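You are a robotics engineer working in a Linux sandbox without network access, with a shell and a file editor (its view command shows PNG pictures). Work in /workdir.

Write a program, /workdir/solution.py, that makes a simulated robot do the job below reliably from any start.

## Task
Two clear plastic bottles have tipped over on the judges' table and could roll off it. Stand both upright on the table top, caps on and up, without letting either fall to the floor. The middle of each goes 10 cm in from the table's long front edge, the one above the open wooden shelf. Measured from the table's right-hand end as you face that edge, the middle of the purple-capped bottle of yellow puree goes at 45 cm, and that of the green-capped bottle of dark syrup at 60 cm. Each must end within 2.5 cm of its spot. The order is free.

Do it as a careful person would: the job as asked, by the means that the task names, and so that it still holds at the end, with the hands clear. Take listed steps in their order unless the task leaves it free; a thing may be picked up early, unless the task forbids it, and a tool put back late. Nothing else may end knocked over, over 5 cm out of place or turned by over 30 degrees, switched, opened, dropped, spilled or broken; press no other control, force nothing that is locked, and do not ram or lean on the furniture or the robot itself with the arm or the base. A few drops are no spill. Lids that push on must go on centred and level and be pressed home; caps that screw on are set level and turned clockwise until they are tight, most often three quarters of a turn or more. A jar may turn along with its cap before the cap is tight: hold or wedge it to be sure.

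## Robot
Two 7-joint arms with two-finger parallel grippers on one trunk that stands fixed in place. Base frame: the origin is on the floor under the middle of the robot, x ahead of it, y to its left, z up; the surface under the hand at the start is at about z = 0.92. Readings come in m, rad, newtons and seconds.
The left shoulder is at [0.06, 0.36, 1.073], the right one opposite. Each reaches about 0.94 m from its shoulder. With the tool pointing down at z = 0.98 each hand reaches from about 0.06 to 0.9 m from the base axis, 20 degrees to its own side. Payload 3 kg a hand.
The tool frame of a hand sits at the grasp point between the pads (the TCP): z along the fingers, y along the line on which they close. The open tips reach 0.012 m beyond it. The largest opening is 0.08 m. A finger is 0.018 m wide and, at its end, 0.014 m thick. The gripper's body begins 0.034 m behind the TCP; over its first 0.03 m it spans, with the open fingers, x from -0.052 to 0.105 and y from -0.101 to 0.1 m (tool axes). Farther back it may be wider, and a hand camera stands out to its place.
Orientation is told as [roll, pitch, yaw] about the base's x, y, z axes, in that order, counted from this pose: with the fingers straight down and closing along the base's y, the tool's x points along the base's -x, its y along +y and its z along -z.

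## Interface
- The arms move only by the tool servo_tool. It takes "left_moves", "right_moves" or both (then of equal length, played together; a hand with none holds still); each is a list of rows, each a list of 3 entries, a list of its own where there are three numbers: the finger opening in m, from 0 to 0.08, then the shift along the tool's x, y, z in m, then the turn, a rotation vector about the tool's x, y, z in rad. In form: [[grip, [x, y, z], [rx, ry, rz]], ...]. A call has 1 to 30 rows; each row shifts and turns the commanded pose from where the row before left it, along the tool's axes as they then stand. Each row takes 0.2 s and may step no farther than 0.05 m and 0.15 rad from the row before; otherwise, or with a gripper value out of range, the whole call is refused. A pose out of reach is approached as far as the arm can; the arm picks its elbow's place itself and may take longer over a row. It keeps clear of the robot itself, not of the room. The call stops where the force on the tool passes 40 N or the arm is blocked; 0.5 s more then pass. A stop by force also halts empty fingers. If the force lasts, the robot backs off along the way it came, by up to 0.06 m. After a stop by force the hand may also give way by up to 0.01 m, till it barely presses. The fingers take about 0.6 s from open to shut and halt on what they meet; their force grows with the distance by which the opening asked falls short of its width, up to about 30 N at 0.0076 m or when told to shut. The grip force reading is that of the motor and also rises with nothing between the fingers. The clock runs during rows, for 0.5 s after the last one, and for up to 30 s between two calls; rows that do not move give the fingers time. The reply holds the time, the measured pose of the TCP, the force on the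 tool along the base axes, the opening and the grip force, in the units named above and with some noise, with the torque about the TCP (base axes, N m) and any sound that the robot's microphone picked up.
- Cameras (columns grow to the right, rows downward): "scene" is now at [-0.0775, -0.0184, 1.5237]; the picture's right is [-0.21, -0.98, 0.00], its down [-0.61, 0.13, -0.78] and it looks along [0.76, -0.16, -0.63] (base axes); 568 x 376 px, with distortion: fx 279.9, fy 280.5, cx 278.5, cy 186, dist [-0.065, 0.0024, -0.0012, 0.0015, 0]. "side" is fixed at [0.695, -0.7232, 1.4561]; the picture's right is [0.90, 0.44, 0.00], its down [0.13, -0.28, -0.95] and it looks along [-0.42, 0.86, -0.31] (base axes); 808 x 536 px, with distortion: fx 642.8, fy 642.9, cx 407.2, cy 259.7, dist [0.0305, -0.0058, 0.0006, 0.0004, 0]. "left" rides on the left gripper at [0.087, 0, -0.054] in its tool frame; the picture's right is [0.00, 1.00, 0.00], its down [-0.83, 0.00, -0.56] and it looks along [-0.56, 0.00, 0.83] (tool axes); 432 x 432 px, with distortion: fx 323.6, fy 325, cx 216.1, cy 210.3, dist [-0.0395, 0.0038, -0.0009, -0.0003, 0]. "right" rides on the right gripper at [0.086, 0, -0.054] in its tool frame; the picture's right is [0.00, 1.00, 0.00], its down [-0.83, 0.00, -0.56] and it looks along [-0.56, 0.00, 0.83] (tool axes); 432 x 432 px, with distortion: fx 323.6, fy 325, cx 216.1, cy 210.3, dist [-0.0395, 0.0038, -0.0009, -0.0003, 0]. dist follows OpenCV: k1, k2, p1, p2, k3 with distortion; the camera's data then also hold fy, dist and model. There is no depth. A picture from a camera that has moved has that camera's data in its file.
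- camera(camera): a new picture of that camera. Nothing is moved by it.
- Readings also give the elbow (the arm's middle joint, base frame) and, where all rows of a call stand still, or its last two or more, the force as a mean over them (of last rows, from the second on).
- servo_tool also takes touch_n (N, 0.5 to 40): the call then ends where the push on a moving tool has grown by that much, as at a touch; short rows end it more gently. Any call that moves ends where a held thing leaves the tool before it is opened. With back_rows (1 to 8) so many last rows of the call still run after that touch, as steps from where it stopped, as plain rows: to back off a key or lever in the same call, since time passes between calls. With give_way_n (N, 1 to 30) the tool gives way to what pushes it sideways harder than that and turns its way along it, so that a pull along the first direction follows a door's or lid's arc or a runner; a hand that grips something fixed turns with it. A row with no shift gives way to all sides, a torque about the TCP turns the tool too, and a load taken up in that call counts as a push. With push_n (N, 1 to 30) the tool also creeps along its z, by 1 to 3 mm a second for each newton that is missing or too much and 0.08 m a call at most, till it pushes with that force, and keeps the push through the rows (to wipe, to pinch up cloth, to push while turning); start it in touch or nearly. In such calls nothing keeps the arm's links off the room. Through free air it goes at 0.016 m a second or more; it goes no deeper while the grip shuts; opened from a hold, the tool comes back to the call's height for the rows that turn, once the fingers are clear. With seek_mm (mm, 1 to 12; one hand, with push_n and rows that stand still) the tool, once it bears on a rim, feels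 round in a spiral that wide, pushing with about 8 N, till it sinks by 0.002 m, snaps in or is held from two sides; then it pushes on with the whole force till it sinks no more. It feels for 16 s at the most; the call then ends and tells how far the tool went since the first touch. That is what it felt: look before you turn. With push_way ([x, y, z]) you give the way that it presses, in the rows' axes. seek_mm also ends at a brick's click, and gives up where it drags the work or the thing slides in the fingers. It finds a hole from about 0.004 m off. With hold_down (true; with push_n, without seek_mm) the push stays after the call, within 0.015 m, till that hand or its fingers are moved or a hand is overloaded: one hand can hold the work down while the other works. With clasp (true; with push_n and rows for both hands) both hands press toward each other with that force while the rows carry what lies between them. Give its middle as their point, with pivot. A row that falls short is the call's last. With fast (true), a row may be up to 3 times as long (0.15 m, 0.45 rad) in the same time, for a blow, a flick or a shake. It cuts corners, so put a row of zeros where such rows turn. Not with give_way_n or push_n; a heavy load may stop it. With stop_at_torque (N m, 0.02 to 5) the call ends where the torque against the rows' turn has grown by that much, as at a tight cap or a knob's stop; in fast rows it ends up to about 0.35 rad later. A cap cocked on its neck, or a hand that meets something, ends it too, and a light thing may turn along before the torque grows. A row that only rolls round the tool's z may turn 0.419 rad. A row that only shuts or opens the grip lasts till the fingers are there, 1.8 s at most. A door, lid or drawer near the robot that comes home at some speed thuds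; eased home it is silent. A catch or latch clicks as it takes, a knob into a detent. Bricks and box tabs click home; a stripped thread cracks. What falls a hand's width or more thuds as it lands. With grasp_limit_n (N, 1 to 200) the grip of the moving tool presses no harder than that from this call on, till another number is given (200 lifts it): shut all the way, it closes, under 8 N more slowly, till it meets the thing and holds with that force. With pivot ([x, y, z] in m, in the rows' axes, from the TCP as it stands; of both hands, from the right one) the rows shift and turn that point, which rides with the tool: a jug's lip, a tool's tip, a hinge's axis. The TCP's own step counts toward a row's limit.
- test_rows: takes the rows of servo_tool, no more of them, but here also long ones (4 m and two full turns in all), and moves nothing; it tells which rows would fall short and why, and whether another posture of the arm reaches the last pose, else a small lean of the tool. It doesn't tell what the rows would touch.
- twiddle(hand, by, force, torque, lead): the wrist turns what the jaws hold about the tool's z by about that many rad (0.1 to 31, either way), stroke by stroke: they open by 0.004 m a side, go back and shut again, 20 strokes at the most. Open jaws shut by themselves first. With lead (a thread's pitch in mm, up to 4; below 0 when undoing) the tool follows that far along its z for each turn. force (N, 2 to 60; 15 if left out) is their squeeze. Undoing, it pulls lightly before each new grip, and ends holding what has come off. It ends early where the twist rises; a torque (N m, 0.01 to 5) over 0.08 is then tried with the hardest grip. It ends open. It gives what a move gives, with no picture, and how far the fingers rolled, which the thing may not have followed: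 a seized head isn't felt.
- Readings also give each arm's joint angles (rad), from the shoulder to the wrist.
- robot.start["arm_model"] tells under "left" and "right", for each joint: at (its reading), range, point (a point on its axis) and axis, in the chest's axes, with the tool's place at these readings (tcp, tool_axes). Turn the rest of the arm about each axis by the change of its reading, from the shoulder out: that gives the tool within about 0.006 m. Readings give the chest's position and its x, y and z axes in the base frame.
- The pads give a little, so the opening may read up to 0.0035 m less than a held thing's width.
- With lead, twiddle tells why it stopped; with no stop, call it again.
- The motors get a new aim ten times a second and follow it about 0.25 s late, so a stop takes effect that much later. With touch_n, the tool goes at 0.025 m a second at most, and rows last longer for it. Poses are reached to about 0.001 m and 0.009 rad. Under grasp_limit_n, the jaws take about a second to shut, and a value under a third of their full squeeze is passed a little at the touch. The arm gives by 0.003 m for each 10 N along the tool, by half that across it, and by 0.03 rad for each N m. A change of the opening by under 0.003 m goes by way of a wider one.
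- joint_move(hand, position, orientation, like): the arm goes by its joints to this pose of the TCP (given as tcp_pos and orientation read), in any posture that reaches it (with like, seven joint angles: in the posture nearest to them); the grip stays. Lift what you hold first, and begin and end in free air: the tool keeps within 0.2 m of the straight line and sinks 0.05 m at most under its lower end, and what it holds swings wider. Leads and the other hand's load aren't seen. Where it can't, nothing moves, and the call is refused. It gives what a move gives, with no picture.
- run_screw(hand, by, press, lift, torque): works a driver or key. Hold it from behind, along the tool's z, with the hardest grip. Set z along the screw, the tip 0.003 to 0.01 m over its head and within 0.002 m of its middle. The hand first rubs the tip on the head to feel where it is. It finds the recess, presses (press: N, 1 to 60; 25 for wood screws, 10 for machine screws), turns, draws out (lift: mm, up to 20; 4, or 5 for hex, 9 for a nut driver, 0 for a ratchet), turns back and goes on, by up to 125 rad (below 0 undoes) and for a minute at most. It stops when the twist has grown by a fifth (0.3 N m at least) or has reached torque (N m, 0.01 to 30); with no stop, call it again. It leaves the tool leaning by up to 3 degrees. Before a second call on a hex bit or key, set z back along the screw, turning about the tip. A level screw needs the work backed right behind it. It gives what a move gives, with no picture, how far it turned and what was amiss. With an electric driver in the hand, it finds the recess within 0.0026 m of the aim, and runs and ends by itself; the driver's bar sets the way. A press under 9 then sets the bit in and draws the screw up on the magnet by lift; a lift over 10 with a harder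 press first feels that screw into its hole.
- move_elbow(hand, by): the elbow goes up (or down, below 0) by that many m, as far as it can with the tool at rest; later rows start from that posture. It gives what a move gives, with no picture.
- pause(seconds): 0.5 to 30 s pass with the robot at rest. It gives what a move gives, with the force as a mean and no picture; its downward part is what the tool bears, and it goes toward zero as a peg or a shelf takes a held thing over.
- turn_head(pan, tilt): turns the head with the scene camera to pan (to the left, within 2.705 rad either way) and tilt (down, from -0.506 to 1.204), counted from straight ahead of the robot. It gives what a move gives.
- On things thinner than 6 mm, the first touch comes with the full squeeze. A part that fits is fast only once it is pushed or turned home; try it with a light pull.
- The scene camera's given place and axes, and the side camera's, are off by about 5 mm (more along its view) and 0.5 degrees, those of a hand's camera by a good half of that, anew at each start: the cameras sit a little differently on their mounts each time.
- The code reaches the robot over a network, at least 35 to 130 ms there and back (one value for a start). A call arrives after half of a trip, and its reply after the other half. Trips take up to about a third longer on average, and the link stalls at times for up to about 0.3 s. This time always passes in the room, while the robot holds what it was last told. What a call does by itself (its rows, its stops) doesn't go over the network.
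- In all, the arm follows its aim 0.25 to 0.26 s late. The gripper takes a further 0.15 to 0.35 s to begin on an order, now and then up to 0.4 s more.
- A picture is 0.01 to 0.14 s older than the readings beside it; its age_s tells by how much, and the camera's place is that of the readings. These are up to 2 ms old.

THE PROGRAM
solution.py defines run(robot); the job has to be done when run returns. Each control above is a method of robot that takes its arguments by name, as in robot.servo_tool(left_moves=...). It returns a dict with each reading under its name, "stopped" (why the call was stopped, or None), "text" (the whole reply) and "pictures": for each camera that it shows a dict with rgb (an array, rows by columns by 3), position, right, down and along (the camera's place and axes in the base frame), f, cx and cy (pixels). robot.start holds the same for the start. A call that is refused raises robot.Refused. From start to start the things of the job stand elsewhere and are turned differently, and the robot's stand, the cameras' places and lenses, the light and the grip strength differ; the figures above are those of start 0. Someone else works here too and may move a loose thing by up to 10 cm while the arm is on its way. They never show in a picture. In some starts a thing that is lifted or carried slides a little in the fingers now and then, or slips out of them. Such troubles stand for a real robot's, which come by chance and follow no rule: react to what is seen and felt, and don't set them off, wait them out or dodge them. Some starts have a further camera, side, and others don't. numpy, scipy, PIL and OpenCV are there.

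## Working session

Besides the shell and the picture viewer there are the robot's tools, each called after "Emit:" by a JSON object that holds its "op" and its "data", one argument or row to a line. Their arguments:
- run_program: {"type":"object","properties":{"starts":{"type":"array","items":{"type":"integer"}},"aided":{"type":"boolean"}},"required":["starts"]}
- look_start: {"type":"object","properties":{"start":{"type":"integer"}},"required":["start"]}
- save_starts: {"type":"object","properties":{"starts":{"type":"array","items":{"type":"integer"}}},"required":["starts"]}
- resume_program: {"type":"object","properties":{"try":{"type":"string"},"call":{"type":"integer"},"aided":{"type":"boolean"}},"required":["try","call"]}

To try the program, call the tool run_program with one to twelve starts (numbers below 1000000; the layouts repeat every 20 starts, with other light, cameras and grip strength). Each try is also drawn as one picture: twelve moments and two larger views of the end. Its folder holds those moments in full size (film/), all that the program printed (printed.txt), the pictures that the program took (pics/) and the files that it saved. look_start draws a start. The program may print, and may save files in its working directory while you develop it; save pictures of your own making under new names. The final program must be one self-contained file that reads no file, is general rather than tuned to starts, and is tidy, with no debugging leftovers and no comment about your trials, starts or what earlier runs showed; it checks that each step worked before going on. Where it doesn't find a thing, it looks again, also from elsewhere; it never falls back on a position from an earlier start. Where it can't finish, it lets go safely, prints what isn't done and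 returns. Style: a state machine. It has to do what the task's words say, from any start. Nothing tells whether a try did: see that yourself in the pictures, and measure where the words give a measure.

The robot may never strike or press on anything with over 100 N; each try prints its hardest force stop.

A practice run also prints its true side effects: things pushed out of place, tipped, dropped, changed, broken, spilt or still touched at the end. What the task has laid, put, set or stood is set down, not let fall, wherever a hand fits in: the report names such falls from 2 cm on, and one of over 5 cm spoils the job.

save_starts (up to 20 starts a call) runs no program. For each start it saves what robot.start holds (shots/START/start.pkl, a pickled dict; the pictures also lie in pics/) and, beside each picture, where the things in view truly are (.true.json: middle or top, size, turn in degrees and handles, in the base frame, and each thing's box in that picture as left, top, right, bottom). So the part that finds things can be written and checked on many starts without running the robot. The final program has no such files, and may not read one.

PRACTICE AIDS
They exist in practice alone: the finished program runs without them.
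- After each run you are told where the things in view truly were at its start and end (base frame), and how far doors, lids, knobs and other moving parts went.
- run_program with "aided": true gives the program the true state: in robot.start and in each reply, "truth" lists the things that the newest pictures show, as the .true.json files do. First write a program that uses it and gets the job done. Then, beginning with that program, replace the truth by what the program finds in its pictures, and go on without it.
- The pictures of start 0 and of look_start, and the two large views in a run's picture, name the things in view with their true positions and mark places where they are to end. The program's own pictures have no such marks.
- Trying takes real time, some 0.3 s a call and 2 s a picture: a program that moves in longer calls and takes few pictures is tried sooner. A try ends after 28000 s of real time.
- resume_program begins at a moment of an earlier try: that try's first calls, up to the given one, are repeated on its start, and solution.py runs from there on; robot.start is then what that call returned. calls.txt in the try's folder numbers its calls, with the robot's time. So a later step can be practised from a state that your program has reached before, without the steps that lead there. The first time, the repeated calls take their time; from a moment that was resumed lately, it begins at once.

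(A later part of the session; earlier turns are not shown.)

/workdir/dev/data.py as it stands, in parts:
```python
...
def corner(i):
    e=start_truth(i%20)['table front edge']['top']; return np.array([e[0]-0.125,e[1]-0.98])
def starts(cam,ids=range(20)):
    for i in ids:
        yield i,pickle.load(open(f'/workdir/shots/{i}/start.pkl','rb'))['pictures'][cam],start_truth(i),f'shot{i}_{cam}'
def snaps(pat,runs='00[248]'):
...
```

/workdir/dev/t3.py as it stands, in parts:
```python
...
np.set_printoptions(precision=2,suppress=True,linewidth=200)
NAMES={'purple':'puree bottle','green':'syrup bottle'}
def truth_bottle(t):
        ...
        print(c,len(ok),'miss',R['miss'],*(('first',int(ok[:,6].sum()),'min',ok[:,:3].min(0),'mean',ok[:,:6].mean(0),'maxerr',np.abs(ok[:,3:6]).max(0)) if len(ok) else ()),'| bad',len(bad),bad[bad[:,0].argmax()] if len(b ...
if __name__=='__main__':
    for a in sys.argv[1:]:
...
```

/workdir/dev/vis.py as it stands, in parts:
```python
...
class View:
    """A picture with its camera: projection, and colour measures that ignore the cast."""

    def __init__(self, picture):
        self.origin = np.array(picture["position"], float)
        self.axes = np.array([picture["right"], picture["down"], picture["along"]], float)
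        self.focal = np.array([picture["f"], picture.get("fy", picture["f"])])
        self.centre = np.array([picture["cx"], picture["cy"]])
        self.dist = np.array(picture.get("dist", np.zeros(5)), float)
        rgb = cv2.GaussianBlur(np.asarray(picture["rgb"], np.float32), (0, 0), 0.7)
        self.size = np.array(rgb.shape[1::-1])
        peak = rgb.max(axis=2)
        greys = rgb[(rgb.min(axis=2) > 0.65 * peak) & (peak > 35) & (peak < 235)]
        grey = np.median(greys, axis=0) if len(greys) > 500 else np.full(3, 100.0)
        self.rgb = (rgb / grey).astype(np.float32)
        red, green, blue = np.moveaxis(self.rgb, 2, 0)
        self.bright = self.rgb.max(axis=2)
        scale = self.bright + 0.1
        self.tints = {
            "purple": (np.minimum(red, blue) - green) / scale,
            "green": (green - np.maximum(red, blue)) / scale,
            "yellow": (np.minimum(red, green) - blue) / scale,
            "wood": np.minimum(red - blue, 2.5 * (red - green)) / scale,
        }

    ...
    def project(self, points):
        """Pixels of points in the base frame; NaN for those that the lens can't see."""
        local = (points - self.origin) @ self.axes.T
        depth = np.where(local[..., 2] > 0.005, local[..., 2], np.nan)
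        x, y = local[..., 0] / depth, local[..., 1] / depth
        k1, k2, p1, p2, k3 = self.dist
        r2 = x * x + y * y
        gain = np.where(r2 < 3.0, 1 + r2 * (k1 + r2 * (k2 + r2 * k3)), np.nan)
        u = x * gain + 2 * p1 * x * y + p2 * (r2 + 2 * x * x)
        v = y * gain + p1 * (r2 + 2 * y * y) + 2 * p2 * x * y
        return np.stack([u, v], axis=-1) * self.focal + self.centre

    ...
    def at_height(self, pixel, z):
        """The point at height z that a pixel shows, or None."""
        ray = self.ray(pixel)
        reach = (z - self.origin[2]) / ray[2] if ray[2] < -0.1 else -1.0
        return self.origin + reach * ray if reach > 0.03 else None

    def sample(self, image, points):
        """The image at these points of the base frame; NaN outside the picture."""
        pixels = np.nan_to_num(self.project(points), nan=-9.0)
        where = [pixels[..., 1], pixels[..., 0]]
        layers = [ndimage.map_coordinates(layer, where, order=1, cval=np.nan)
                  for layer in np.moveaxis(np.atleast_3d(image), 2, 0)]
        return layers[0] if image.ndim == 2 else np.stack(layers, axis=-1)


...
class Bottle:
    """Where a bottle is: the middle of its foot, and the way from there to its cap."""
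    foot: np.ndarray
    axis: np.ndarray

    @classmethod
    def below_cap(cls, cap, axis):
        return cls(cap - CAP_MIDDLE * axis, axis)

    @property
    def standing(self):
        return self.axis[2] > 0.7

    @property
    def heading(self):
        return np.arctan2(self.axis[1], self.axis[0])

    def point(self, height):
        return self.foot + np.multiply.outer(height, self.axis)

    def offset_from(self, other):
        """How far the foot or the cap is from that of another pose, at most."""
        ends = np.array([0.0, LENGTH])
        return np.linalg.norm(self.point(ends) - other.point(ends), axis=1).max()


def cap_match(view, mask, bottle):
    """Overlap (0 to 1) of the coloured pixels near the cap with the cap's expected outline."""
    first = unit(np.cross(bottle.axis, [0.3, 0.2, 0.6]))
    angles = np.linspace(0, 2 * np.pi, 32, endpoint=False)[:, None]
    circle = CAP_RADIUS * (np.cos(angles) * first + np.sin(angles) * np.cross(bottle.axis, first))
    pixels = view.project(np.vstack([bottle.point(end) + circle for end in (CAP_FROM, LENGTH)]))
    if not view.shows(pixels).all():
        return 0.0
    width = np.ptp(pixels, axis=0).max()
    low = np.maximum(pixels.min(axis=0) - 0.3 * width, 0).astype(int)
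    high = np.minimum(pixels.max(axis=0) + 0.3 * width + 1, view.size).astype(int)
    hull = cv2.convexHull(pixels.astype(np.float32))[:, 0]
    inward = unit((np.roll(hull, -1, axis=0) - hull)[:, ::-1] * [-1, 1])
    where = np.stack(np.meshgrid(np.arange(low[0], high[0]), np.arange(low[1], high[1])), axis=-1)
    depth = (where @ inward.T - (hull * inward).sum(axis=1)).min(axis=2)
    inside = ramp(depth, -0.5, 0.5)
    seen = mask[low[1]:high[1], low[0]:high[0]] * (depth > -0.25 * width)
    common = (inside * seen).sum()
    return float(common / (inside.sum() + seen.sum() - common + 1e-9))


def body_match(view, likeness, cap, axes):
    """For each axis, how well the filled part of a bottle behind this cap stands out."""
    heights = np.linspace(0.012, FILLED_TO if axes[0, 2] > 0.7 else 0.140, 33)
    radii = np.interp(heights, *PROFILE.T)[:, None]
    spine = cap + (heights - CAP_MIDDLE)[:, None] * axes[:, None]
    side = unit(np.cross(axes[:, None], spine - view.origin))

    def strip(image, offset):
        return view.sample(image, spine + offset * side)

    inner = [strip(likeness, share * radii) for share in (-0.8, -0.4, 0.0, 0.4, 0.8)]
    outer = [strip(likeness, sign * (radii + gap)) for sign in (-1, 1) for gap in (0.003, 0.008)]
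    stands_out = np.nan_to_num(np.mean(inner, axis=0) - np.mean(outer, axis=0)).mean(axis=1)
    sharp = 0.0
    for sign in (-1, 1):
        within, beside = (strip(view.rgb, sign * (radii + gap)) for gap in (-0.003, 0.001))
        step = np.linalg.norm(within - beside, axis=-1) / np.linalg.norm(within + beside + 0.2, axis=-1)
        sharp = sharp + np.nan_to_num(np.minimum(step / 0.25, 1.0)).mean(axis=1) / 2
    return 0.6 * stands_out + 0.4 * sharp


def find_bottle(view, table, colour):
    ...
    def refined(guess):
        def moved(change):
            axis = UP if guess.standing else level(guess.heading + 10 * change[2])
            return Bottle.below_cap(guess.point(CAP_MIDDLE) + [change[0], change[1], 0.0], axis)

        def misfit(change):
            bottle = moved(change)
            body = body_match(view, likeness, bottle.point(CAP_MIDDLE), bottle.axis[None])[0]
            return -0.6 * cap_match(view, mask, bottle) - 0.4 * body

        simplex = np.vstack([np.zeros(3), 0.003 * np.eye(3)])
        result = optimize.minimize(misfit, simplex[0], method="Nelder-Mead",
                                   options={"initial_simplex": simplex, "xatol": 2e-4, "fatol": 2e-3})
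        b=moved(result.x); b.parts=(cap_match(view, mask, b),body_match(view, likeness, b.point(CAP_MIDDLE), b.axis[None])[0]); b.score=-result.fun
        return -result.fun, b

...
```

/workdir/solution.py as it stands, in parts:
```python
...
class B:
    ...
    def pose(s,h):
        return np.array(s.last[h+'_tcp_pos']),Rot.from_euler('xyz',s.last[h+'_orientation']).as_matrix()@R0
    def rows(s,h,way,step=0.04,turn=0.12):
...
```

View /workdir/dev/m.png

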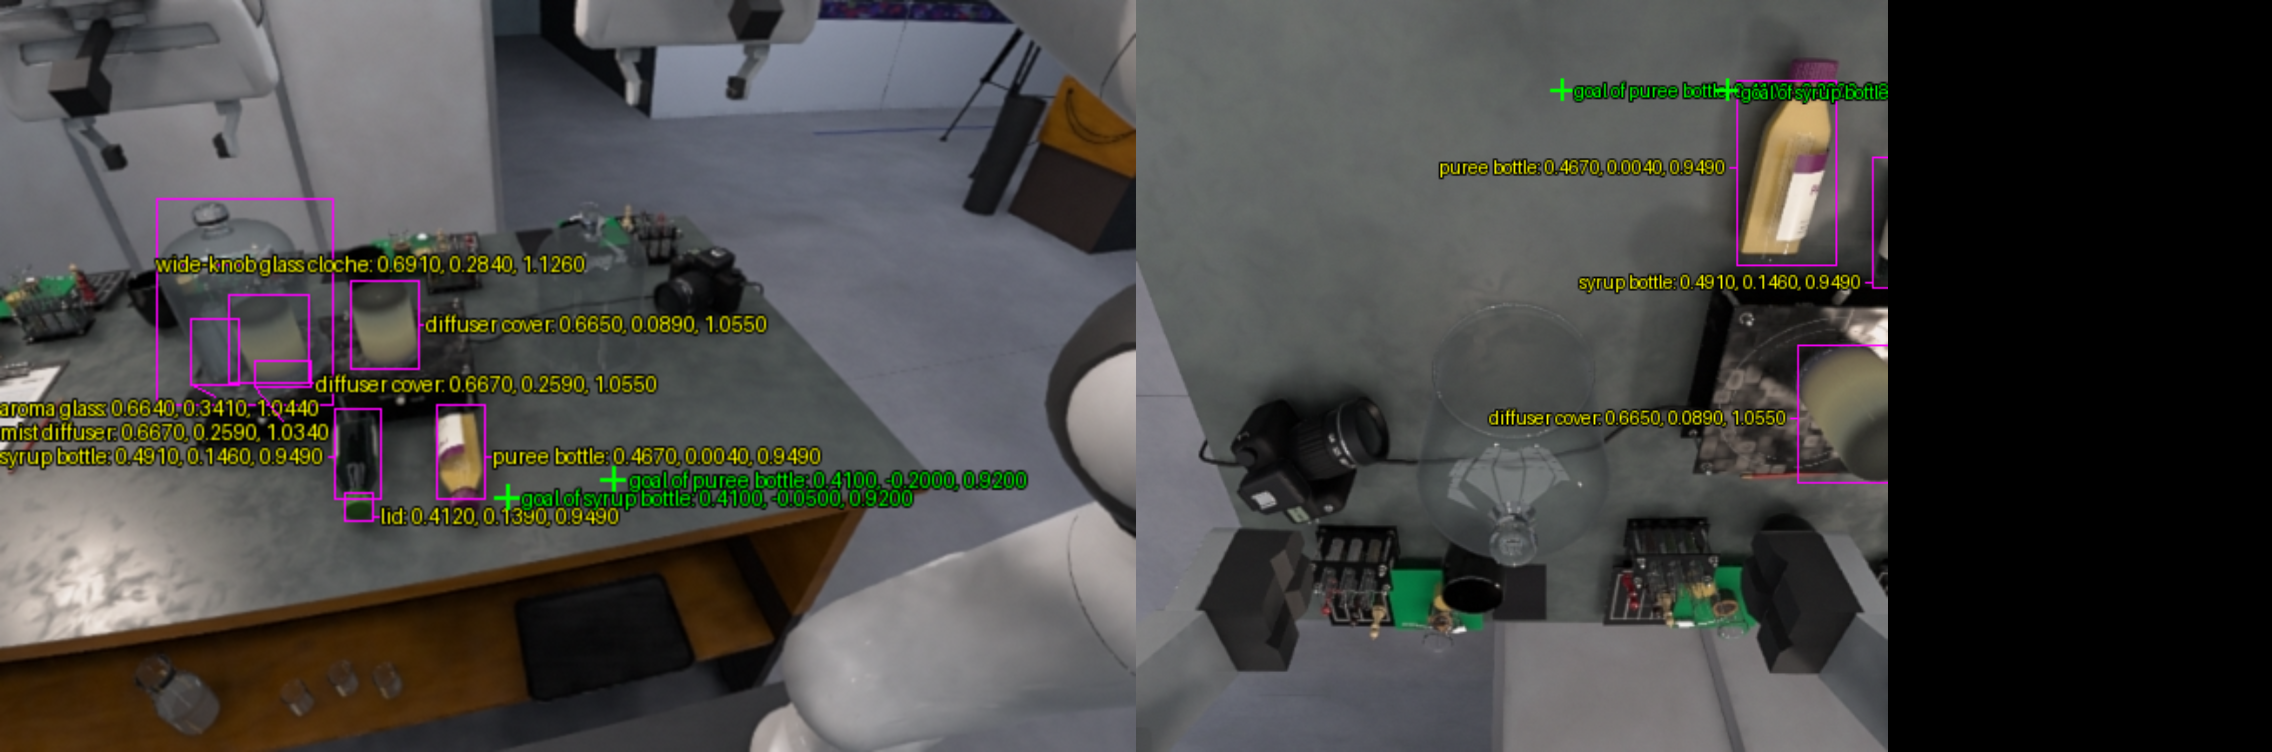

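```bash
cd /workdir; ls runs/008_start9; cut -c1-110 runs/008_start9/log.txt | head -60; cat runs/008_start9/calls.txt | head -12 | cut -c1-200
```

```text
calls.txt
film
film.png
log.txt
pics
printed.txt
snap_01_corner_right.pkl
snap_02_high_left.pkl
snap_03_mid_left.pkl
snap_04_shut_left.pkl
snap_05_turn_left.pkl
snap_06_open_left.pkl
snap_07_back_left.pkl
snap_08_high_left.pkl
snap_09_mid_left.pkl
snap_10_shut_left.pkl
snap_11_turn_left.pkl
snap_12_open_left.pkl
snap_13_back_left.pkl
snap_14_end_scene.pkl
solution.py
corner 2.8 [ 0.258 -0.53   1.269] e [-1.6  0.1 -1.2] Fz 0.4 0.08 0.1 [('p', [0.417, 0.003, 0.949], 90, -90.0),
park 4.1 [ 0.331 -0.55   1.355] e [ 0.7 -0.4  4.9] Fz -0.2 0.08 0.2 [('p', [0.417, 0.003, 0.949], 90, -90.0), 
above 6.2 [0.35  0.004 1.248] e [ 3.5  1.2 -0.9] Fz 0.2 0.0796 0.0 [('p', [0.417, 0.003, 0.949], 90, -90.0), (
above 7.9 [0.378 0.003 1.08 ] e [1.2 0.2 0.8] Fz -0.2 0.0796 0.1 [('p', [0.417, 0.003, 0.949], 90, -90.0), ('s
above 9.2 [0.425 0.003 1.009] e [-2.2 -0.4 -0.1] Fz 0.2 0.0796 0.2 [('p', [0.417, 0.003, 0.949], 90, -90.0), (
down 12.3 [0.426 0.002 0.949] e [-0.9 -1.1 -0.5] Fz 0.4 0.0796 0.0 [('p', [0.417, 0.003, 0.949], 90, -90.0), (
grip 14.9 [0.426 0.002 0.948] e [-0.8 -1.1 -0.6] Fz -0.05 0.0556 11.5 [('p', [0.417, 0.002, 0.948], 90, -89.0)
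lift 16.7 [0.388 0.003 0.968] e [ 1.3 -0.3 -1. ] Fz -2.3 0.0556 11.4 [('p', [0.379, 0.003, 0.968], 90, -88.0),
turn1 18.6 [ 0.386 -0.026  0.988] e [ 1.3 -1.6  0.9] Fz -2.0 0.0556 11.7 [('p', [0.377, -0.029, 0.99], 75, -11
turn2 20.4 [ 0.382 -0.052  1.002] e [ 0.8 -0.9 -0.6] Fz -2.3 0.0556 11.8 [('p', [0.375, -0.057, 1.006], 60, -1
turn3 22.2 [ 0.376 -0.079  1.012] e [-0.8 -0.6 -0.6] Fz -3.0 0.0556 11.3 [('p', [0.373, -0.085, 1.019], 45, -1
turn4 24.0 [ 0.374 -0.105  1.018] e [ 1.3  0.8 -0.1] Fz -2.4 0.0556 11.1 [('p', [0.373, -0.109, 1.026], 30, -8
turn5 25.7 [ 0.37  -0.132  1.019] e [ 0.9  0.9 -0.2] Fz -2.5 0.0556 12.0 [('p', [0.371, -0.134, 1.028], 15, -7
turn6 27.1 [ 0.365 -0.16   1.013] e [-0.7 -0.  -0.8] Fz -2.5 0.0556 10.9 [('p', [0.365, -0.16, 1.022], 0, -75.
over 28.2 [ 0.359 -0.2    1.014] e [-0.9 -0.2  0.4] Fz -2.2 0.0556 11.0 [('p', [0.359, -0.2, 1.024], 0, -75.0)
set 30.8 [ 0.36  -0.201  0.995] e [ 0.4 -0.8 10.8] Fz -0.3 0.0556 11.4 [('p', [0.36, -0.201, 1.004], 0, -75.0)
grip 32.0 [ 0.36  -0.201  0.995] e [0. 0. 0.] Fz -0.1 0.08 0.1 [('p', [0.36, -0.201, 1.004], 0, -75.0), ('s', 
back 34.9 [ 0.361 -0.12   1.145] e [0.3 0.9 0.2] Fz 0.1 0.08 0.0 [('p', [0.36, -0.201, 1.004], 0, -75.0), ('s'
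home 39.4 [0.36  0.003 1.295] e [-0.8  3.3  0.3] Fz 0.4 0.08 0.1 [('p', [0.36, -0.201, 1.004], 0, -75.0), ('s'
above 40.9 [0.37  0.143 1.25 ] e [-0.8  1.9  0.7] Fz 0.2 0.08 0.1 [('p', [0.36, -0.201, 1.004], 0, -75.0), ('s
above 42.6 [0.401 0.144 1.081] e [-0.1  0.2  2.2] Fz -0.1 0.08 0.1 [('p', [0.36, -0.201, 1.004], 0, -75.0), ('
above 43.9 [0.45  0.149 1.01 ] e [-1.   1.4  1.5] Fz 0.9 0.08 0.0 [('p', [0.36, -0.201, 1.004], 0, -75.0), ('s
down 46.9 [0.45  0.151 0.947] e [-1.4  2.9 -1.6] Fz 0.1 0.08 0.1 [('p', [0.36, -0.201, 1.004], 0, -75.0), ('s'
grip 49.8 [0.45  0.151 0.947] e [-1.2  3.1 -1.7] Fz 0.05 0.056 11.8 [('p', [0.36, -0.201, 1.004], 0, -75.0), (
lift 51.5 [0.411 0.148 0.968] e [ 0.1  3.3 -1.2] Fz -3.8 0.056 11.6 [('p', [0.36, -0.201, 1.004], 0, -75.0), (
turn1 53.3 [0.405 0.122 0.987] e [ 0.8  1.1 -0.5] Fz -3.7 0.056 11.4 [('p', [0.36, -0.201, 1.004], 0, -75.0), 
turn2 55.1 [0.397 0.096 1.002] e [-0.2  1.1 -0.4] Fz -3.1 0.056 11.4 [('p', [0.36, -0.201, 1.004], 0, -75.0), 
turn3 57.0 [0.392 0.07  1.012] e [ 0.8  0.9 -1.3] Fz -3.1 0.056 10.7 [('p', [0.36, -0.201, 1.004], 0, -75.0), 
turn4 58.9 [0.385 0.044 1.018] e [ 0.8  1.5 -0.4] Fz -3.0 0.056 10.9 [('p', [0.36, -0.201, 1.004], 0, -75.0), 
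turn5 60.5 [0.376 0.018 1.019] e [-1.1  2.6 -0.1] Fz -2.5 0.056 11.9 [('p', [0.36, -0.201, 1.004], 0, -75.0), 
turn6 61.9 [ 0.37  -0.008  1.014] e [-0.6  2.7  0.5] Fz -3.1 0.056 11.5 [('p', [0.36, -0.201, 1.004], 0, -75.0
over 63.0 [ 0.359 -0.048  1.015] e [-0.7  2.5  1.1] Fz -2.3 0.056 11.1 [('p', [0.36, -0.201, 1.004], 0, -75.0)
set 65.4 [ 0.359 -0.049  0.995] e [-0.5  1.2 11.1] Fz -0.6 0.056 11.2 [('p', [0.36, -0.201, 1.004], 0, -75.0),
grip 66.5 [ 0.359 -0.049  0.995] e [0.  0.  0.1] Fz -0.06 0.08 0.1 [('p', [0.36, -0.201, 1.004], 0, -75.0), ('
back 69.5 [0.36  0.034 1.146] e [0.5 2.6 0.9] Fz 0.0 0.08 0.0 [('p', [0.36, -0.201, 1.004], 0, -75.0), ('s', [
home 74.0 [0.358 0.152 1.295] e [-1.2  0.4 -0.4] Fz -1.0 0.08 0.0 [('p', [0.36, -0.201, 1.004], 0, -75.0), ('s
1 2.8 s servo_tool
2 2.9 s camera
3 4.1 s servo_tool
4 6.2 s servo_tool
5 6.3 s camera
6 7.9 s servo_tool
7 8.0 s camera
8 9.2 s servo_tool
9 12.3 s servo_tool
10 14.9 s servo_tool
11 15.0 s camera
12 16.7 s servo_tool
```

```bash
cd /workdir; cat > dev/main.py <<'E'
"""Stands two tipped-over bottles upright on their spots on the table.

The right hand's camera measures the table's corner; the left hand does the work. Every round
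begins with a fresh look at both bottles and carries out one move, so a bottle that was moved,
slipped or came to stand off its spot is simply taken up again.
"""
from dataclasses import dataclass, replace
from enum import Enum, auto
from itertools import islice, product

import cv2
import numpy as np
from scipy import ndimage, optimize
from scipy.spatial.transform import Rotation

UP = np.array([0.0, 0.0, 1.0])

# The job, by cap colour and in working order. Places on the table are given as "along" (from
# the right-hand end) and "inward" (from the front edge).
NAMES = {"purple": "puree bottle", "green": "syrup bottle"}
SPOTS = {"purple": (0.45, 0.10), "green": (0.60, 0.10)}
ON_SPOT = 0.014
MAX_ROUNDS = 16

# The table: the arm works low only over the free strip along the front edge.
TABLE_Z = 0.92
FREE_DEPTH = 0.27
CLUTTER_TOP = TABLE_Z + 0.35
TRAVEL_HEIGHT = 0.41
LANE = 0.135
LOOKOUTS = [(0.62, 0.0), (0.80, 0.0), (0.42, 0.0), (0.60, 0.08), (1.00, -0.02), (0.25, -0.02)]

# The bottles; heights are counted from the foot.
RADIUS = 0.029
LENGTH = 0.171
PROFILE = np.array([[0.0, 0.029], [0.108, 0.029], [0.144, 0.015], [0.157, 0.018]])
FILLED_TO = 0.095
RING_AT = 0.151
CAP_FROM = 0.154
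CAP_MIDDLE = 0.163
CAP_RADIUS = 0.0178

# The hand: its parts as boxes in tool axes, and the headings that the wrist can take.
HAND_BOXES = np.array([
    [[-0.009, -0.055, -0.034], [0.009, -0.040, 0.012]],
    [[-0.009, 0.040, -0.034], [0.009, 0.055, 0.012]],
    [[-0.045, -0.101, -0.110], [0.045, 0.101, -0.034]],
    [[0.045, -0.035, -0.110], [0.105, 0.035, -0.034]],
])
DOWN_HEADINGS = np.radians([-60.0, 255.0])
LEVEL_HEADINGS = np.radians([270.0, 282.0, 255.0, 294.0, 240.0])
OPEN = 0.08
GRIP_AT = 0.075
GRIP_FORCE = 14.0
CARRY_HEIGHTS = (0.016, 0.08, 0.19)


def level(heading):
    return np.stack([np.cos(heading), np.sin(heading), np.zeros_like(heading)], axis=-1)


def unit(vectors):
    return vectors / (np.linalg.norm(vectors, axis=-1, keepdims=True) + 1e-12)


def ramp(values, low, high):
    return np.clip((values - low) / (high - low), 0.0, 1.0)


def nearest_turn(angle, near, period=2 * np.pi):
    return angle + period * np.round((near - angle) / period)


# ---------------------------------------------------------------- Things and poses

@dataclass
class Table:
    """The table top: a point of its front edge (its right-hand end, if seen) and its turn."""
    corner: np.ndarray
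    yaw: float
    end_seen: bool

    def point(self, along, inward, height=0.0):
        return (self.corner + np.multiply.outer(along, level(self.yaw + np.pi / 2))
                + np.multiply.outer(inward, level(self.yaw)) + height * UP)

    def along(self, points):
        return (points - self.corner) @ level(self.yaw + np.pi / 2)

    def inward(self, points):
        return (points - self.corner) @ level(self.yaw)


@dataclass
class Bottle:
    """Where a bottle is: the middle of its foot, and the way from there to its cap."""
    foot: np.ndarray
    axis: np.ndarray

    @classmethod
    def through(cls, point, height, axis):
        return cls(point - height * axis, axis)

    @property
    def standing(self):
        return self.axis[2] > 0.7

    @property
    def heading(self):
        return np.arctan2(self.axis[1], self.axis[0])

    def point(self, height):
        return self.foot + np.multiply.outer(height, self.axis)

    def offset_from(self, other):
        """How far its foot or its cap is from that of another pose, at most."""
        ends = np.array([0.0, LENGTH])
        return np.linalg.norm(self.point(ends) - other.point(ends), axis=1).max()

    def spheres(self):
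        heights = np.linspace(0.015, PROFILE[-1, 0], 12)
        return self.point(heights), np.interp(heights, *PROFILE.T)


@dataclass
class Pose:
    """A tool pose with a level closing line. With no lift the fingers point down and the
    camera's side toward the heading; with a quarter turn of lift the fingers point that way."""
    position: np.ndarray
    heading: float
    lift: float = 0.0

    @property
    def axes(self):
        ch, sh, cl, sl = np.cos(self.heading), np.sin(self.heading), np.cos(self.lift), np.sin(self.lift)
        return np.array([[ch * cl, sh, ch * sl], [sh * cl, -ch, sh * sl], [sl, 0.0, -cl]])

    def raised(self, height):
        return replace(self, position=self.position + height * UP)

    def at_travel_height(self):
        return self.raised(TABLE_Z + TRAVEL_HEIGHT - self.position[2])

    def backed(self, distance, toward_camera=0.0):
        return replace(self, position=self.position + self.axes @ [toward_camera, 0.0, -distance])

    def in_tool(self, bottle):
        return Bottle((bottle.foot - self.position) @ self.axes, bottle.axis @ self.axes)

    def in_base(self, held):
        return Bottle(self.position + self.axes @ held.foot, self.axes @ held.axis)


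def subdivide(route, step, turn):
    """The poses that lead from the first of a route to its last, in small steps."""
    for start, end in zip(route, route[1:]):
        shift, swing, tilt = end.position - start.position, end.heading - start.heading, end.lift - start.lift
        count = int(np.ceil(max(np.linalg.norm(shift) / step, np.hypot(swing, tilt) / turn) - 1e-6))
        for share in np.linspace(0, 1, count + 1)[1:]:
            yield Pose(start.position + share * shift, start.heading + share * swing, start.lift + share * tilt)


# ---------------------------------------------------------------- Seeing

class View:
    """A picture with its camera: projection, and colour measures that ignore the cast."""

    def __init__(self, picture):
        self.origin = np.array(picture["position"], float)
        self.axes = np.array([picture["right"], picture["down"], picture["along"]], float)
        self.focal = np.array([picture["f"], picture.get("fy", picture["f"])])
        self.centre = np.array([picture["cx"], picture["cy"]])
        self.dist = np.array(picture.get("dist", np.zeros(5)), float)
        rgb = cv2.GaussianBlur(np.asarray(picture["rgb"], np.float32), (0, 0), 0.7)
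        self.size = np.array(rgb.shape[1::-1])
        peak = rgb.max(axis=2)
        greys = rgb[(rgb.min(axis=2) > 0.65 * peak) & (peak > 35) & (peak < 235)]
        grey = np.median(greys, axis=0) if len(greys) > 500 else np.full(3, 100.0)
        self.rgb = (rgb / grey).astype(np.float32)
        red, green, blue = np.moveaxis(self.rgb, 2, 0)
        self.bright = self.rgb.max(axis=2)
        scale = self.bright + 0.1
        self.tints = {
            "purple": (np.minimum(red, blue) - green) / scale,
            "green": (green - np.maximum(red, blue)) / scale,
            "yellow": (np.minimum(red, green) - blue) / scale,
            "wood": np.minimum(red - blue, 2.5 * (red - green)) / scale,
        }

    def mask(self, tint):
        return ramp(self.tints[tint], 0.10, 0.24)

    def project(self, points):
        """Pixels of points in the base frame; NaN for those that the lens can't see."""
        local = (points - self.origin) @ self.axes.T
        depth = np.where(local[..., 2] > 0.005, local[..., 2], np.nan)
        x, y = local[..., 0] / depth, local[..., 1] / depth
        k1, k2, p1, p2, k3 = self.dist
        r2 = x * x + y * y
        gain = np.where(r2 < 3.0, 1 + r2 * (k1 + r2 * (k2 + r2 * k3)), np.nan)
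        u = x * gain + 2 * p1 * x * y + p2 * (r2 + 2 * x * x)
        v = y * gain + p1 * (r2 + 2 * y * y) + 2 * p2 * x * y
        return np.stack([u, v], axis=-1) * self.focal + self.centre

    def at_height(self, pixel, z):
        """The point at height z that a pixel shows, or None."""
        flat = ((pixel - self.centre) / self.focal).reshape(1, 1, 2)
        ray = unit(np.append(cv2.undistortPoints(flat, np.eye(3), self.dist), 1.0) @ self.axes)
        reach = (z - self.origin[2]) / ray[2] if ray[2] < -0.1 else -1.0
        return self.origin + reach * ray if reach > 0.03 else None

    def sample(self, image, points):
        """The image at these points of the base frame; NaN outside the picture."""
        pixels = np.nan_to_num(self.project(points), nan=-9.0)
        layers = [ndimage.map_coordinates(layer, [pixels[..., 1], pixels[..., 0]], order=1, cval=np.nan)
                  for layer in np.moveaxis(np.atleast_3d(image), 2, 0)]
        return layers[0] if image.ndim == 2 else np.stack(layers, axis=-1)


def find_table(view, depth):
    """The line, up to this depth ahead, where the wooden rim meets the grey top, or None."""
    xs = view.origin[0] + np.arange(-0.02, depth, 0.001)
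    ys = view.origin[1] + np.arange(-1.0, 0.6, 0.004)
    grid = np.stack([*np.meshgrid(xs, ys), np.full((len(ys), len(xs)), TABLE_Z)], axis=-1)
    wood = view.sample(view.tints["wood"], grid)
    top = (np.abs(wood) < 0.15) & (view.sample(view.bright, grid) > 0.5)
    wood = np.nan_to_num(wood)
    step = np.roll(wood, 3, axis=1) - np.roll(wood, -3, axis=1)
    top_behind = np.roll(ndimage.uniform_filter1d(top.astype(float), 24, axis=1), -18, axis=1)
    peaks = (step == ndimage.maximum_filter1d(step, 15, axis=1)) & (step > 0.13) & (top_behind > 0.8)
    points = grid[:, 3:-30][peaks[:, 3:-30]]
    if len(points) < 30:
        return None
    lines = []
    for yaw in np.radians(np.arange(-25, 25.1, 0.5)):
        inward = points @ level(yaw)
        near = np.abs(inward[:, None] - inward[::3]) < 0.003
        lines.append(points[near[:, near.sum(axis=0).argmax()]])
    points = max(lines, key=len)
    if len(points) < 30:
        return None
    slope, offset = np.polyfit(points[:, 1], points[:, 0], 1)
    right = points[:, 1].min()
    table = Table(np.array([offset + slope * right, right, TABLE_Z]), -np.arctan(slope), False)

    # The rim truly ends only where the top gives way to the floor beside it.
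    along = np.arange(-0.03, 0.03, 0.001)
    strip = view.sample(view.rgb, table.point(along[:, None], np.arange(0.01, 0.10, 0.003)))
    beyond = view.sample(view.tints["wood"], table.point(np.arange(-0.05, -0.012, 0.002), -0.003))
    if np.isnan(strip).any() or np.isnan(beyond).any() or beyond.max() > 0.15:
        return table
    hue = np.median(strip / (strip.sum(axis=2, keepdims=True) + 1e-6), axis=1)
    change = np.linalg.norm(hue[6:] - hue[:-6], axis=1)
    end = along[3 + change.argmax()]
    if change.max() < 0.008 or abs(end) > 0.012:
        return table
    return Table(table.point(end, 0.0), table.yaw, True)


def cap_match(view, mask, bottle):
    """Overlap (0 to 1) of the coloured pixels near the cap with the cap's expected outline."""
    first = unit(np.cross(bottle.axis, [0.3, 0.2, 0.6]))
    angles = np.linspace(0, 2 * np.pi, 32, endpoint=False)[:, None]
    circle = CAP_RADIUS * (np.cos(angles) * first + np.sin(angles) * np.cross(bottle.axis, first))
    pixels = view.project(np.vstack([bottle.point(end) + circle for end in (CAP_FROM, LENGTH)]))
    if not ((pixels >= 0) & (pixels <= view.size - 1)).all():
        return 0.0
    width = np.ptp(pixels, axis=0).max()
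    low = np.maximum(pixels.min(axis=0) - 0.3 * width, 0).astype(int)
    high = np.minimum(pixels.max(axis=0) + 0.3 * width + 1, view.size).astype(int)
    hull = cv2.convexHull(pixels.astype(np.float32))[:, 0]
    inward = unit((np.roll(hull, -1, axis=0) - hull)[:, ::-1] * [-1, 1])
    where = np.stack(np.meshgrid(np.arange(low[0], high[0]), np.arange(low[1], high[1])), axis=-1)
    depth = (where @ inward.T - (hull * inward).sum(axis=1)).min(axis=2)
    inside = ramp(depth, -0.5, 0.5)
    seen = mask[low[1]:high[1], low[0]:high[0]] * (depth > -0.25 * width)
    common = (inside * seen).sum()
    return float(common / (inside.sum() + seen.sum() - common + 1e-9))


def body_match(view, likeness, cap, axes):
    """For each axis, how well the filled part of a bottle behind this cap stands out."""
    heights = np.linspace(0.012, FILLED_TO if axes[0, 2] > 0.7 else 0.140, 33)
    radii = np.interp(heights, *PROFILE.T)[:, None]
    spine = cap + (heights - CAP_MIDDLE)[:, None] * axes[:, None]
    side = unit(np.cross(axes[:, None], spine - view.origin))

    def strip(image, offset):
        return view.sample(image, spine + offset * side)

    inner = [strip(likeness, share * radii) for share in (-0.8, -0.4, 0.0, 0.4, 0.8)]
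    outer = [strip(likeness, sign * (radii + gap)) for sign in (-1, 1) for gap in (0.003, 0.008)]
    stands_out = np.nan_to_num(np.mean(inner, axis=0) - np.mean(outer, axis=0)).mean(axis=1)
    sharp = 0.0
    for sign in (-1, 1):
        within, beside = (strip(view.rgb, sign * (radii + gap)) for gap in (-0.003, 0.001))
        step = np.linalg.norm(within - beside, axis=-1) / np.linalg.norm(within + beside + 0.2, axis=-1)
        sharp = sharp + np.nan_to_num(np.minimum(step / 0.25, 1.0)).mean(axis=1) / 2
    return 0.6 * stands_out + 0.4 * sharp


def bottle_fits(view, table, colour):
    """Scored poses, lying and standing, for every patch of this cap colour."""
    mask = view.mask(colour)
    filling = view.mask("yellow") if colour == "purple" else ramp(view.bright, 0.8, 0.5)
    likeness = np.maximum.reduce([mask, filling, ramp(view.rgb.min(axis=2), 1.3, 1.7)])

    def refined(guess):
        def moved(change):
            axis = UP if guess.standing else level(guess.heading + 10 * change[2])
            return Bottle.through(guess.point(CAP_MIDDLE) + [*change[:2], 0.0], CAP_MIDDLE, axis)

        def misfit(change):
            bottle = moved(change)
            body = body_match(view, likeness, bottle.point(CAP_MIDDLE), bottle.axis[None])[0]
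            return -0.6 * cap_match(view, mask, bottle) - 0.4 * body

        simplex = np.vstack([np.zeros(3), 0.003 * np.eye(3)])
        result = optimize.minimize(misfit, simplex[0], method="Nelder-Mead",
                                   options={"initial_simplex": simplex, "xatol": 2e-4, "fatol": 2e-3})
        return -result.fun, moved(result.x)

    patches, count = ndimage.label(ndimage.binary_opening(mask > 0.5, np.ones((3, 3))))
    stances = ((CAP_MIDDLE, UP[None]), (RADIUS, level(np.radians(np.arange(0, 360, 3.0)))))
    for index, (height, axes) in product(range(1, count + 1), stances):
        cap = view.at_height(np.argwhere(patches == index).mean(axis=0)[::-1], TABLE_Z + height)
        if cap is None or not (-0.1 < table.inward(cap) < 0.45 and table.along(cap) > -0.1):
            continue
        guess = Bottle.through(cap, CAP_MIDDLE, axes[body_match(view, likeness, cap, axes).argmax()])
        if cap_match(view, mask, guess) > 0.35:
            yield refined(guess)


def find_bottle(view, table, colour):
    """The pose of the bottle with this cap colour, or None."""
    score, bottle = max(bottle_fits(view, table, colour), key=lambda fit: fit[0], default=(0.0, None))
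    return bottle if score > 0.6 else None


def neck_shift(view, colour, expected):
    """From close by: how far the cap and its ring are from where they are expected (along the
    bottle, sideways, toward the camera), or None if they aren't there."""
    toward = view.origin - expected.point(RING_AT)
    toward -= (toward @ expected.axis) * expected.axis
    frame = np.array([expected.axis, unit(np.cross(expected.axis, toward)), unit(toward)])
    flank = np.arccos(CAP_RADIUS / max(np.linalg.norm(toward), 2 * CAP_RADIUS))

    def arc(rises, radius, angles):
        return [[RING_AT + rise, radius * np.sin(angle), radius * np.cos(angle)]
                for rise, angle in product(rises, angles)]

    front, flanks = np.radians(np.linspace(-45, 45, 6)), [-flank, flank]
    on_cap, on_ring, below_ring = [0.0058], [-0.0003, 0.0], [-0.002, -0.0045]
    coloured = arc([0.0], 0.0169, front) + arc(on_cap, 0.0167, flanks) + arc(on_ring, 0.0162, flanks)
    plain = arc(below_ring, 0.0178, front[::2]) + arc(on_cap, 0.0189, flanks) + arc(on_ring, 0.0184, flanks)
    steps = np.meshgrid(np.arange(-30, 16.0), np.arange(-16, 17.0), np.arange(-16, 11.0, 2))
    shifts = 0.001 * np.stack(steps, axis=-1).reshape(-1, 1, 3)
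    mask = view.mask(colour)
    hits, misses = (np.nan_to_num(view.sample(mask, expected.foot + (shifts + points) @ frame), nan=0.5)
                    for points in (coloured, plain))
    scores = hits.mean(axis=1) - misses.mean(axis=1)
    return shifts[scores > scores.max() - 0.05].mean(axis=(0, 1)) if scores.max() > 0.6 else None


# ---------------------------------------------------------------- Planning

def grip_pose(bottle, heading):
    """The tool round a bottle's body: level if it stands, else from above and in line with it."""
    if bottle.standing:
        return Pose(bottle.point(GRIP_AT), heading, np.pi / 2).backed(0.002)
    return Pose(bottle.point(GRIP_AT), nearest_turn(bottle.heading, heading, np.pi)).backed(0.002)


def way_out(grip):
    """From a grip: a little back, just clear of the bottle, over it, and up."""
    over = grip.backed(0.12, 0.11 if grip.lift > np.pi / 4 else 0.04)
    return [grip.backed(0.014), grip.backed(0.055, 0.025), over, over.at_travel_height()]


@dataclass
class Move:
    """One bottle taken from start to end; it is turned at turn_at, along the table."""
    table: Table
    colour: str
    start: Bottle
    end: Bottle
    pick_heading: float
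    place_heading: float
    turn_at: float
    height: float

    @property
    def pick(self):
        return grip_pose(self.start, self.pick_heading)

    @property
    def place(self):
        return grip_pose(self.end, self.place_heading)

    @property
    def held(self):
        return self.pick.in_tool(self.start)

    def legs(self):
        """The carry, in legs that each end with the bottle fit to be set down."""
        pick, place = self.pick, self.place

        def in_lane(along, heading, lift):
            grip_height = GRIP_AT * np.sin(lift) + (RADIUS + 0.002) * np.cos(lift)
            return Pose(self.table.point(along, LANE, grip_height + self.height), heading, lift)

        lifted, above = pick.raised(self.height), place.raised(self.height)
        if self.start.standing:
            return [[lifted, above]]
        stops = (self.table.along(pick.position), self.turn_at)
        bring = [lifted] + [in_lane(along, pick.heading, 0.0) for along in stops]
        if not self.end.standing:
            return [bring, [in_lane(self.turn_at, place.heading, 0.0), above]]

        # The swing comes before most of the tilt, which keeps the wrist over the free strip.
        late_swing = np.clip(place.heading - pick.heading, -np.pi / 3, np.pi / 3)
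        turn = [in_lane(self.turn_at, place.heading - late_swing * ramp(lift, 0.9, 0.0), lift)
                for lift in np.linspace(0, np.pi / 2, 6)]
        return [bring, turn, [above]]

    def route(self):
        """All of it: the way in, the carry and the way out."""
        carry = [self.pick, *sum(self.legs(), []), self.place]
        return way_out(self.pick)[::-1] + [self.pick], carry, [self.place] + way_out(self.place)

    def clearance(self, others, elbow):
        """The least gaps of hand, arm and load: to the other bottles, and to the clutter."""
        way_in, carry, way_back = (list(subdivide(part, 0.025, 0.2)) for part in self.route())
        poses = way_in + carry + way_back
        positions = np.array([pose.position for pose in poses])[:, None]
        axes = np.array([pose.axes for pose in poses])
        carrying = slice(len(way_in), len(way_in) + len(carry))

        def in_base(points):
            return positions + np.asarray(points) @ axes.transpose(0, 2, 1)

        wrist = in_base([[0.0, 0.0, -depth] for depth in (0.13, 0.17, 0.21)])
        fingers_way, to_elbow = axes[:, None, :, 2], elbow - wrist[:, -1:]
        sideways = to_elbow - (to_elbow * fingers_way).sum(axis=2, keepdims=True) * fingers_way
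        bend = wrist[:, -1:] + 0.088 * unit(sideways)
        arm = np.hstack([wrist, bend + np.linspace(0, 0.6, 5)[:, None] * (elbow - bend)])
        arm_radii = np.array([0.05] * 3 + [0.065] * 5)
        load, load_radii = self.held.spheres()

        corners = in_base([corner for box in HAND_BOXES for corner in product(*box.T)])
        to_clutter = min((np.maximum(FREE_DEPTH - self.table.inward(points), points[..., 2] - CLUTTER_TOP)
                          - radii).min() for points, radii in ((corners, 0.0), (arm, arm_radii)))
        gaps = [np.inf]
        for centres, radii in (other.spheres() for other in others):
            local = ((centres - positions) @ axes)[:, :, None]
            outside = np.maximum(np.maximum(HAND_BOXES[:, 0] - local, local - HAND_BOXES[:, 1]), 0.0)
            gaps.append((np.linalg.norm(outside, axis=3) - radii[:, None]).min())
            for points, sizes in ((arm, arm_radii), (in_base(load)[carrying], load_radii)):
                distances = np.linalg.norm(points[:, :, None] - centres, axis=3)
                gaps.append((distances - sizes[:, None] - radii).min())
        return min(gaps), to_clutter

    def cost(self, gap):
        """Short, low and roomy carries are preferred."""
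        carry = np.array([pose.position for pose in self.route()[1]])
        length = np.linalg.norm(np.diff(carry, axis=0), axis=1).sum()
        swerve = abs(self.place_heading - LEVEL_HEADINGS[0]) if self.end.standing else 0.0
        return length + 10 * self.height + 0.2 * swerve + 8 * max(0.0, 0.05 - gap)


class Planner:
    """Finds a move that takes a bottle to its spot, or else one that makes room for that."""

    def __init__(self, table, hand):
        self.table = table
        self.hand = hand

    def next_move(self, bottles, colour):
        for least_gap, height in product((0.004, -0.006), CARRY_HEIGHTS):
            limits = least_gap, height
            move = self.best(bottles, colour, self.on_spot(colour), *limits)
            if move is not None:
                return move
            for mover, parked in self.parking_places(bottles):
                afterwards = {**bottles, mover: parked}
                if any(self.clear(afterwards, colour, self.on_spot(colour), 0.012, CARRY_HEIGHTS[0])):
                    move = self.best(bottles, mover, parked, *limits)
                    if move is not None:
                        return move
        return None

    def on_spot(self, colour):
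        return Bottle(self.table.point(*SPOTS[colour]), UP)

    def parking_places(self, bottles):
        """Other places in the lane, nearest first; a lying bottle is laid so it can't roll off."""
        places = []
        for (colour, bottle), along in product(bottles.items(), np.arange(0.25, 1.06, 0.05)):
            parked = (Bottle(self.table.point(along, LANE), UP) if bottle.standing else Bottle.through(
                self.table.point(along, LANE, RADIUS), GRIP_AT, level(self.table.yaw + np.pi)))
            if parked.offset_from(bottle) > 0.03:
                places.append((colour, parked))
        return sorted(places, key=lambda place: place[1].offset_from(bottles[place[0]]))

    def moves(self, colour, start, end, height):
        first, last = (self.table.along(bottle.point(GRIP_AT)) for bottle in (start, end))
        level_headings = self.table.yaw + LEVEL_HEADINGS
        if start.standing:
            headings, turn_places = zip(level_headings, level_headings), [first]
        else:
            low, high = DOWN_HEADINGS
            down = [nearest_turn(start.heading + flip, (low + high) / 2) for flip in (0.0, np.pi)]
            headings = (product(down[:1], level_headings) if end.standing
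                        else zip(down, (self.table.yaw + np.pi, self.table.yaw)))
            headings = [pair for pair in headings if low <= pair[0] <= high]
            turn_places = [last, last + 0.06, last + 0.12, first, last - 0.08]
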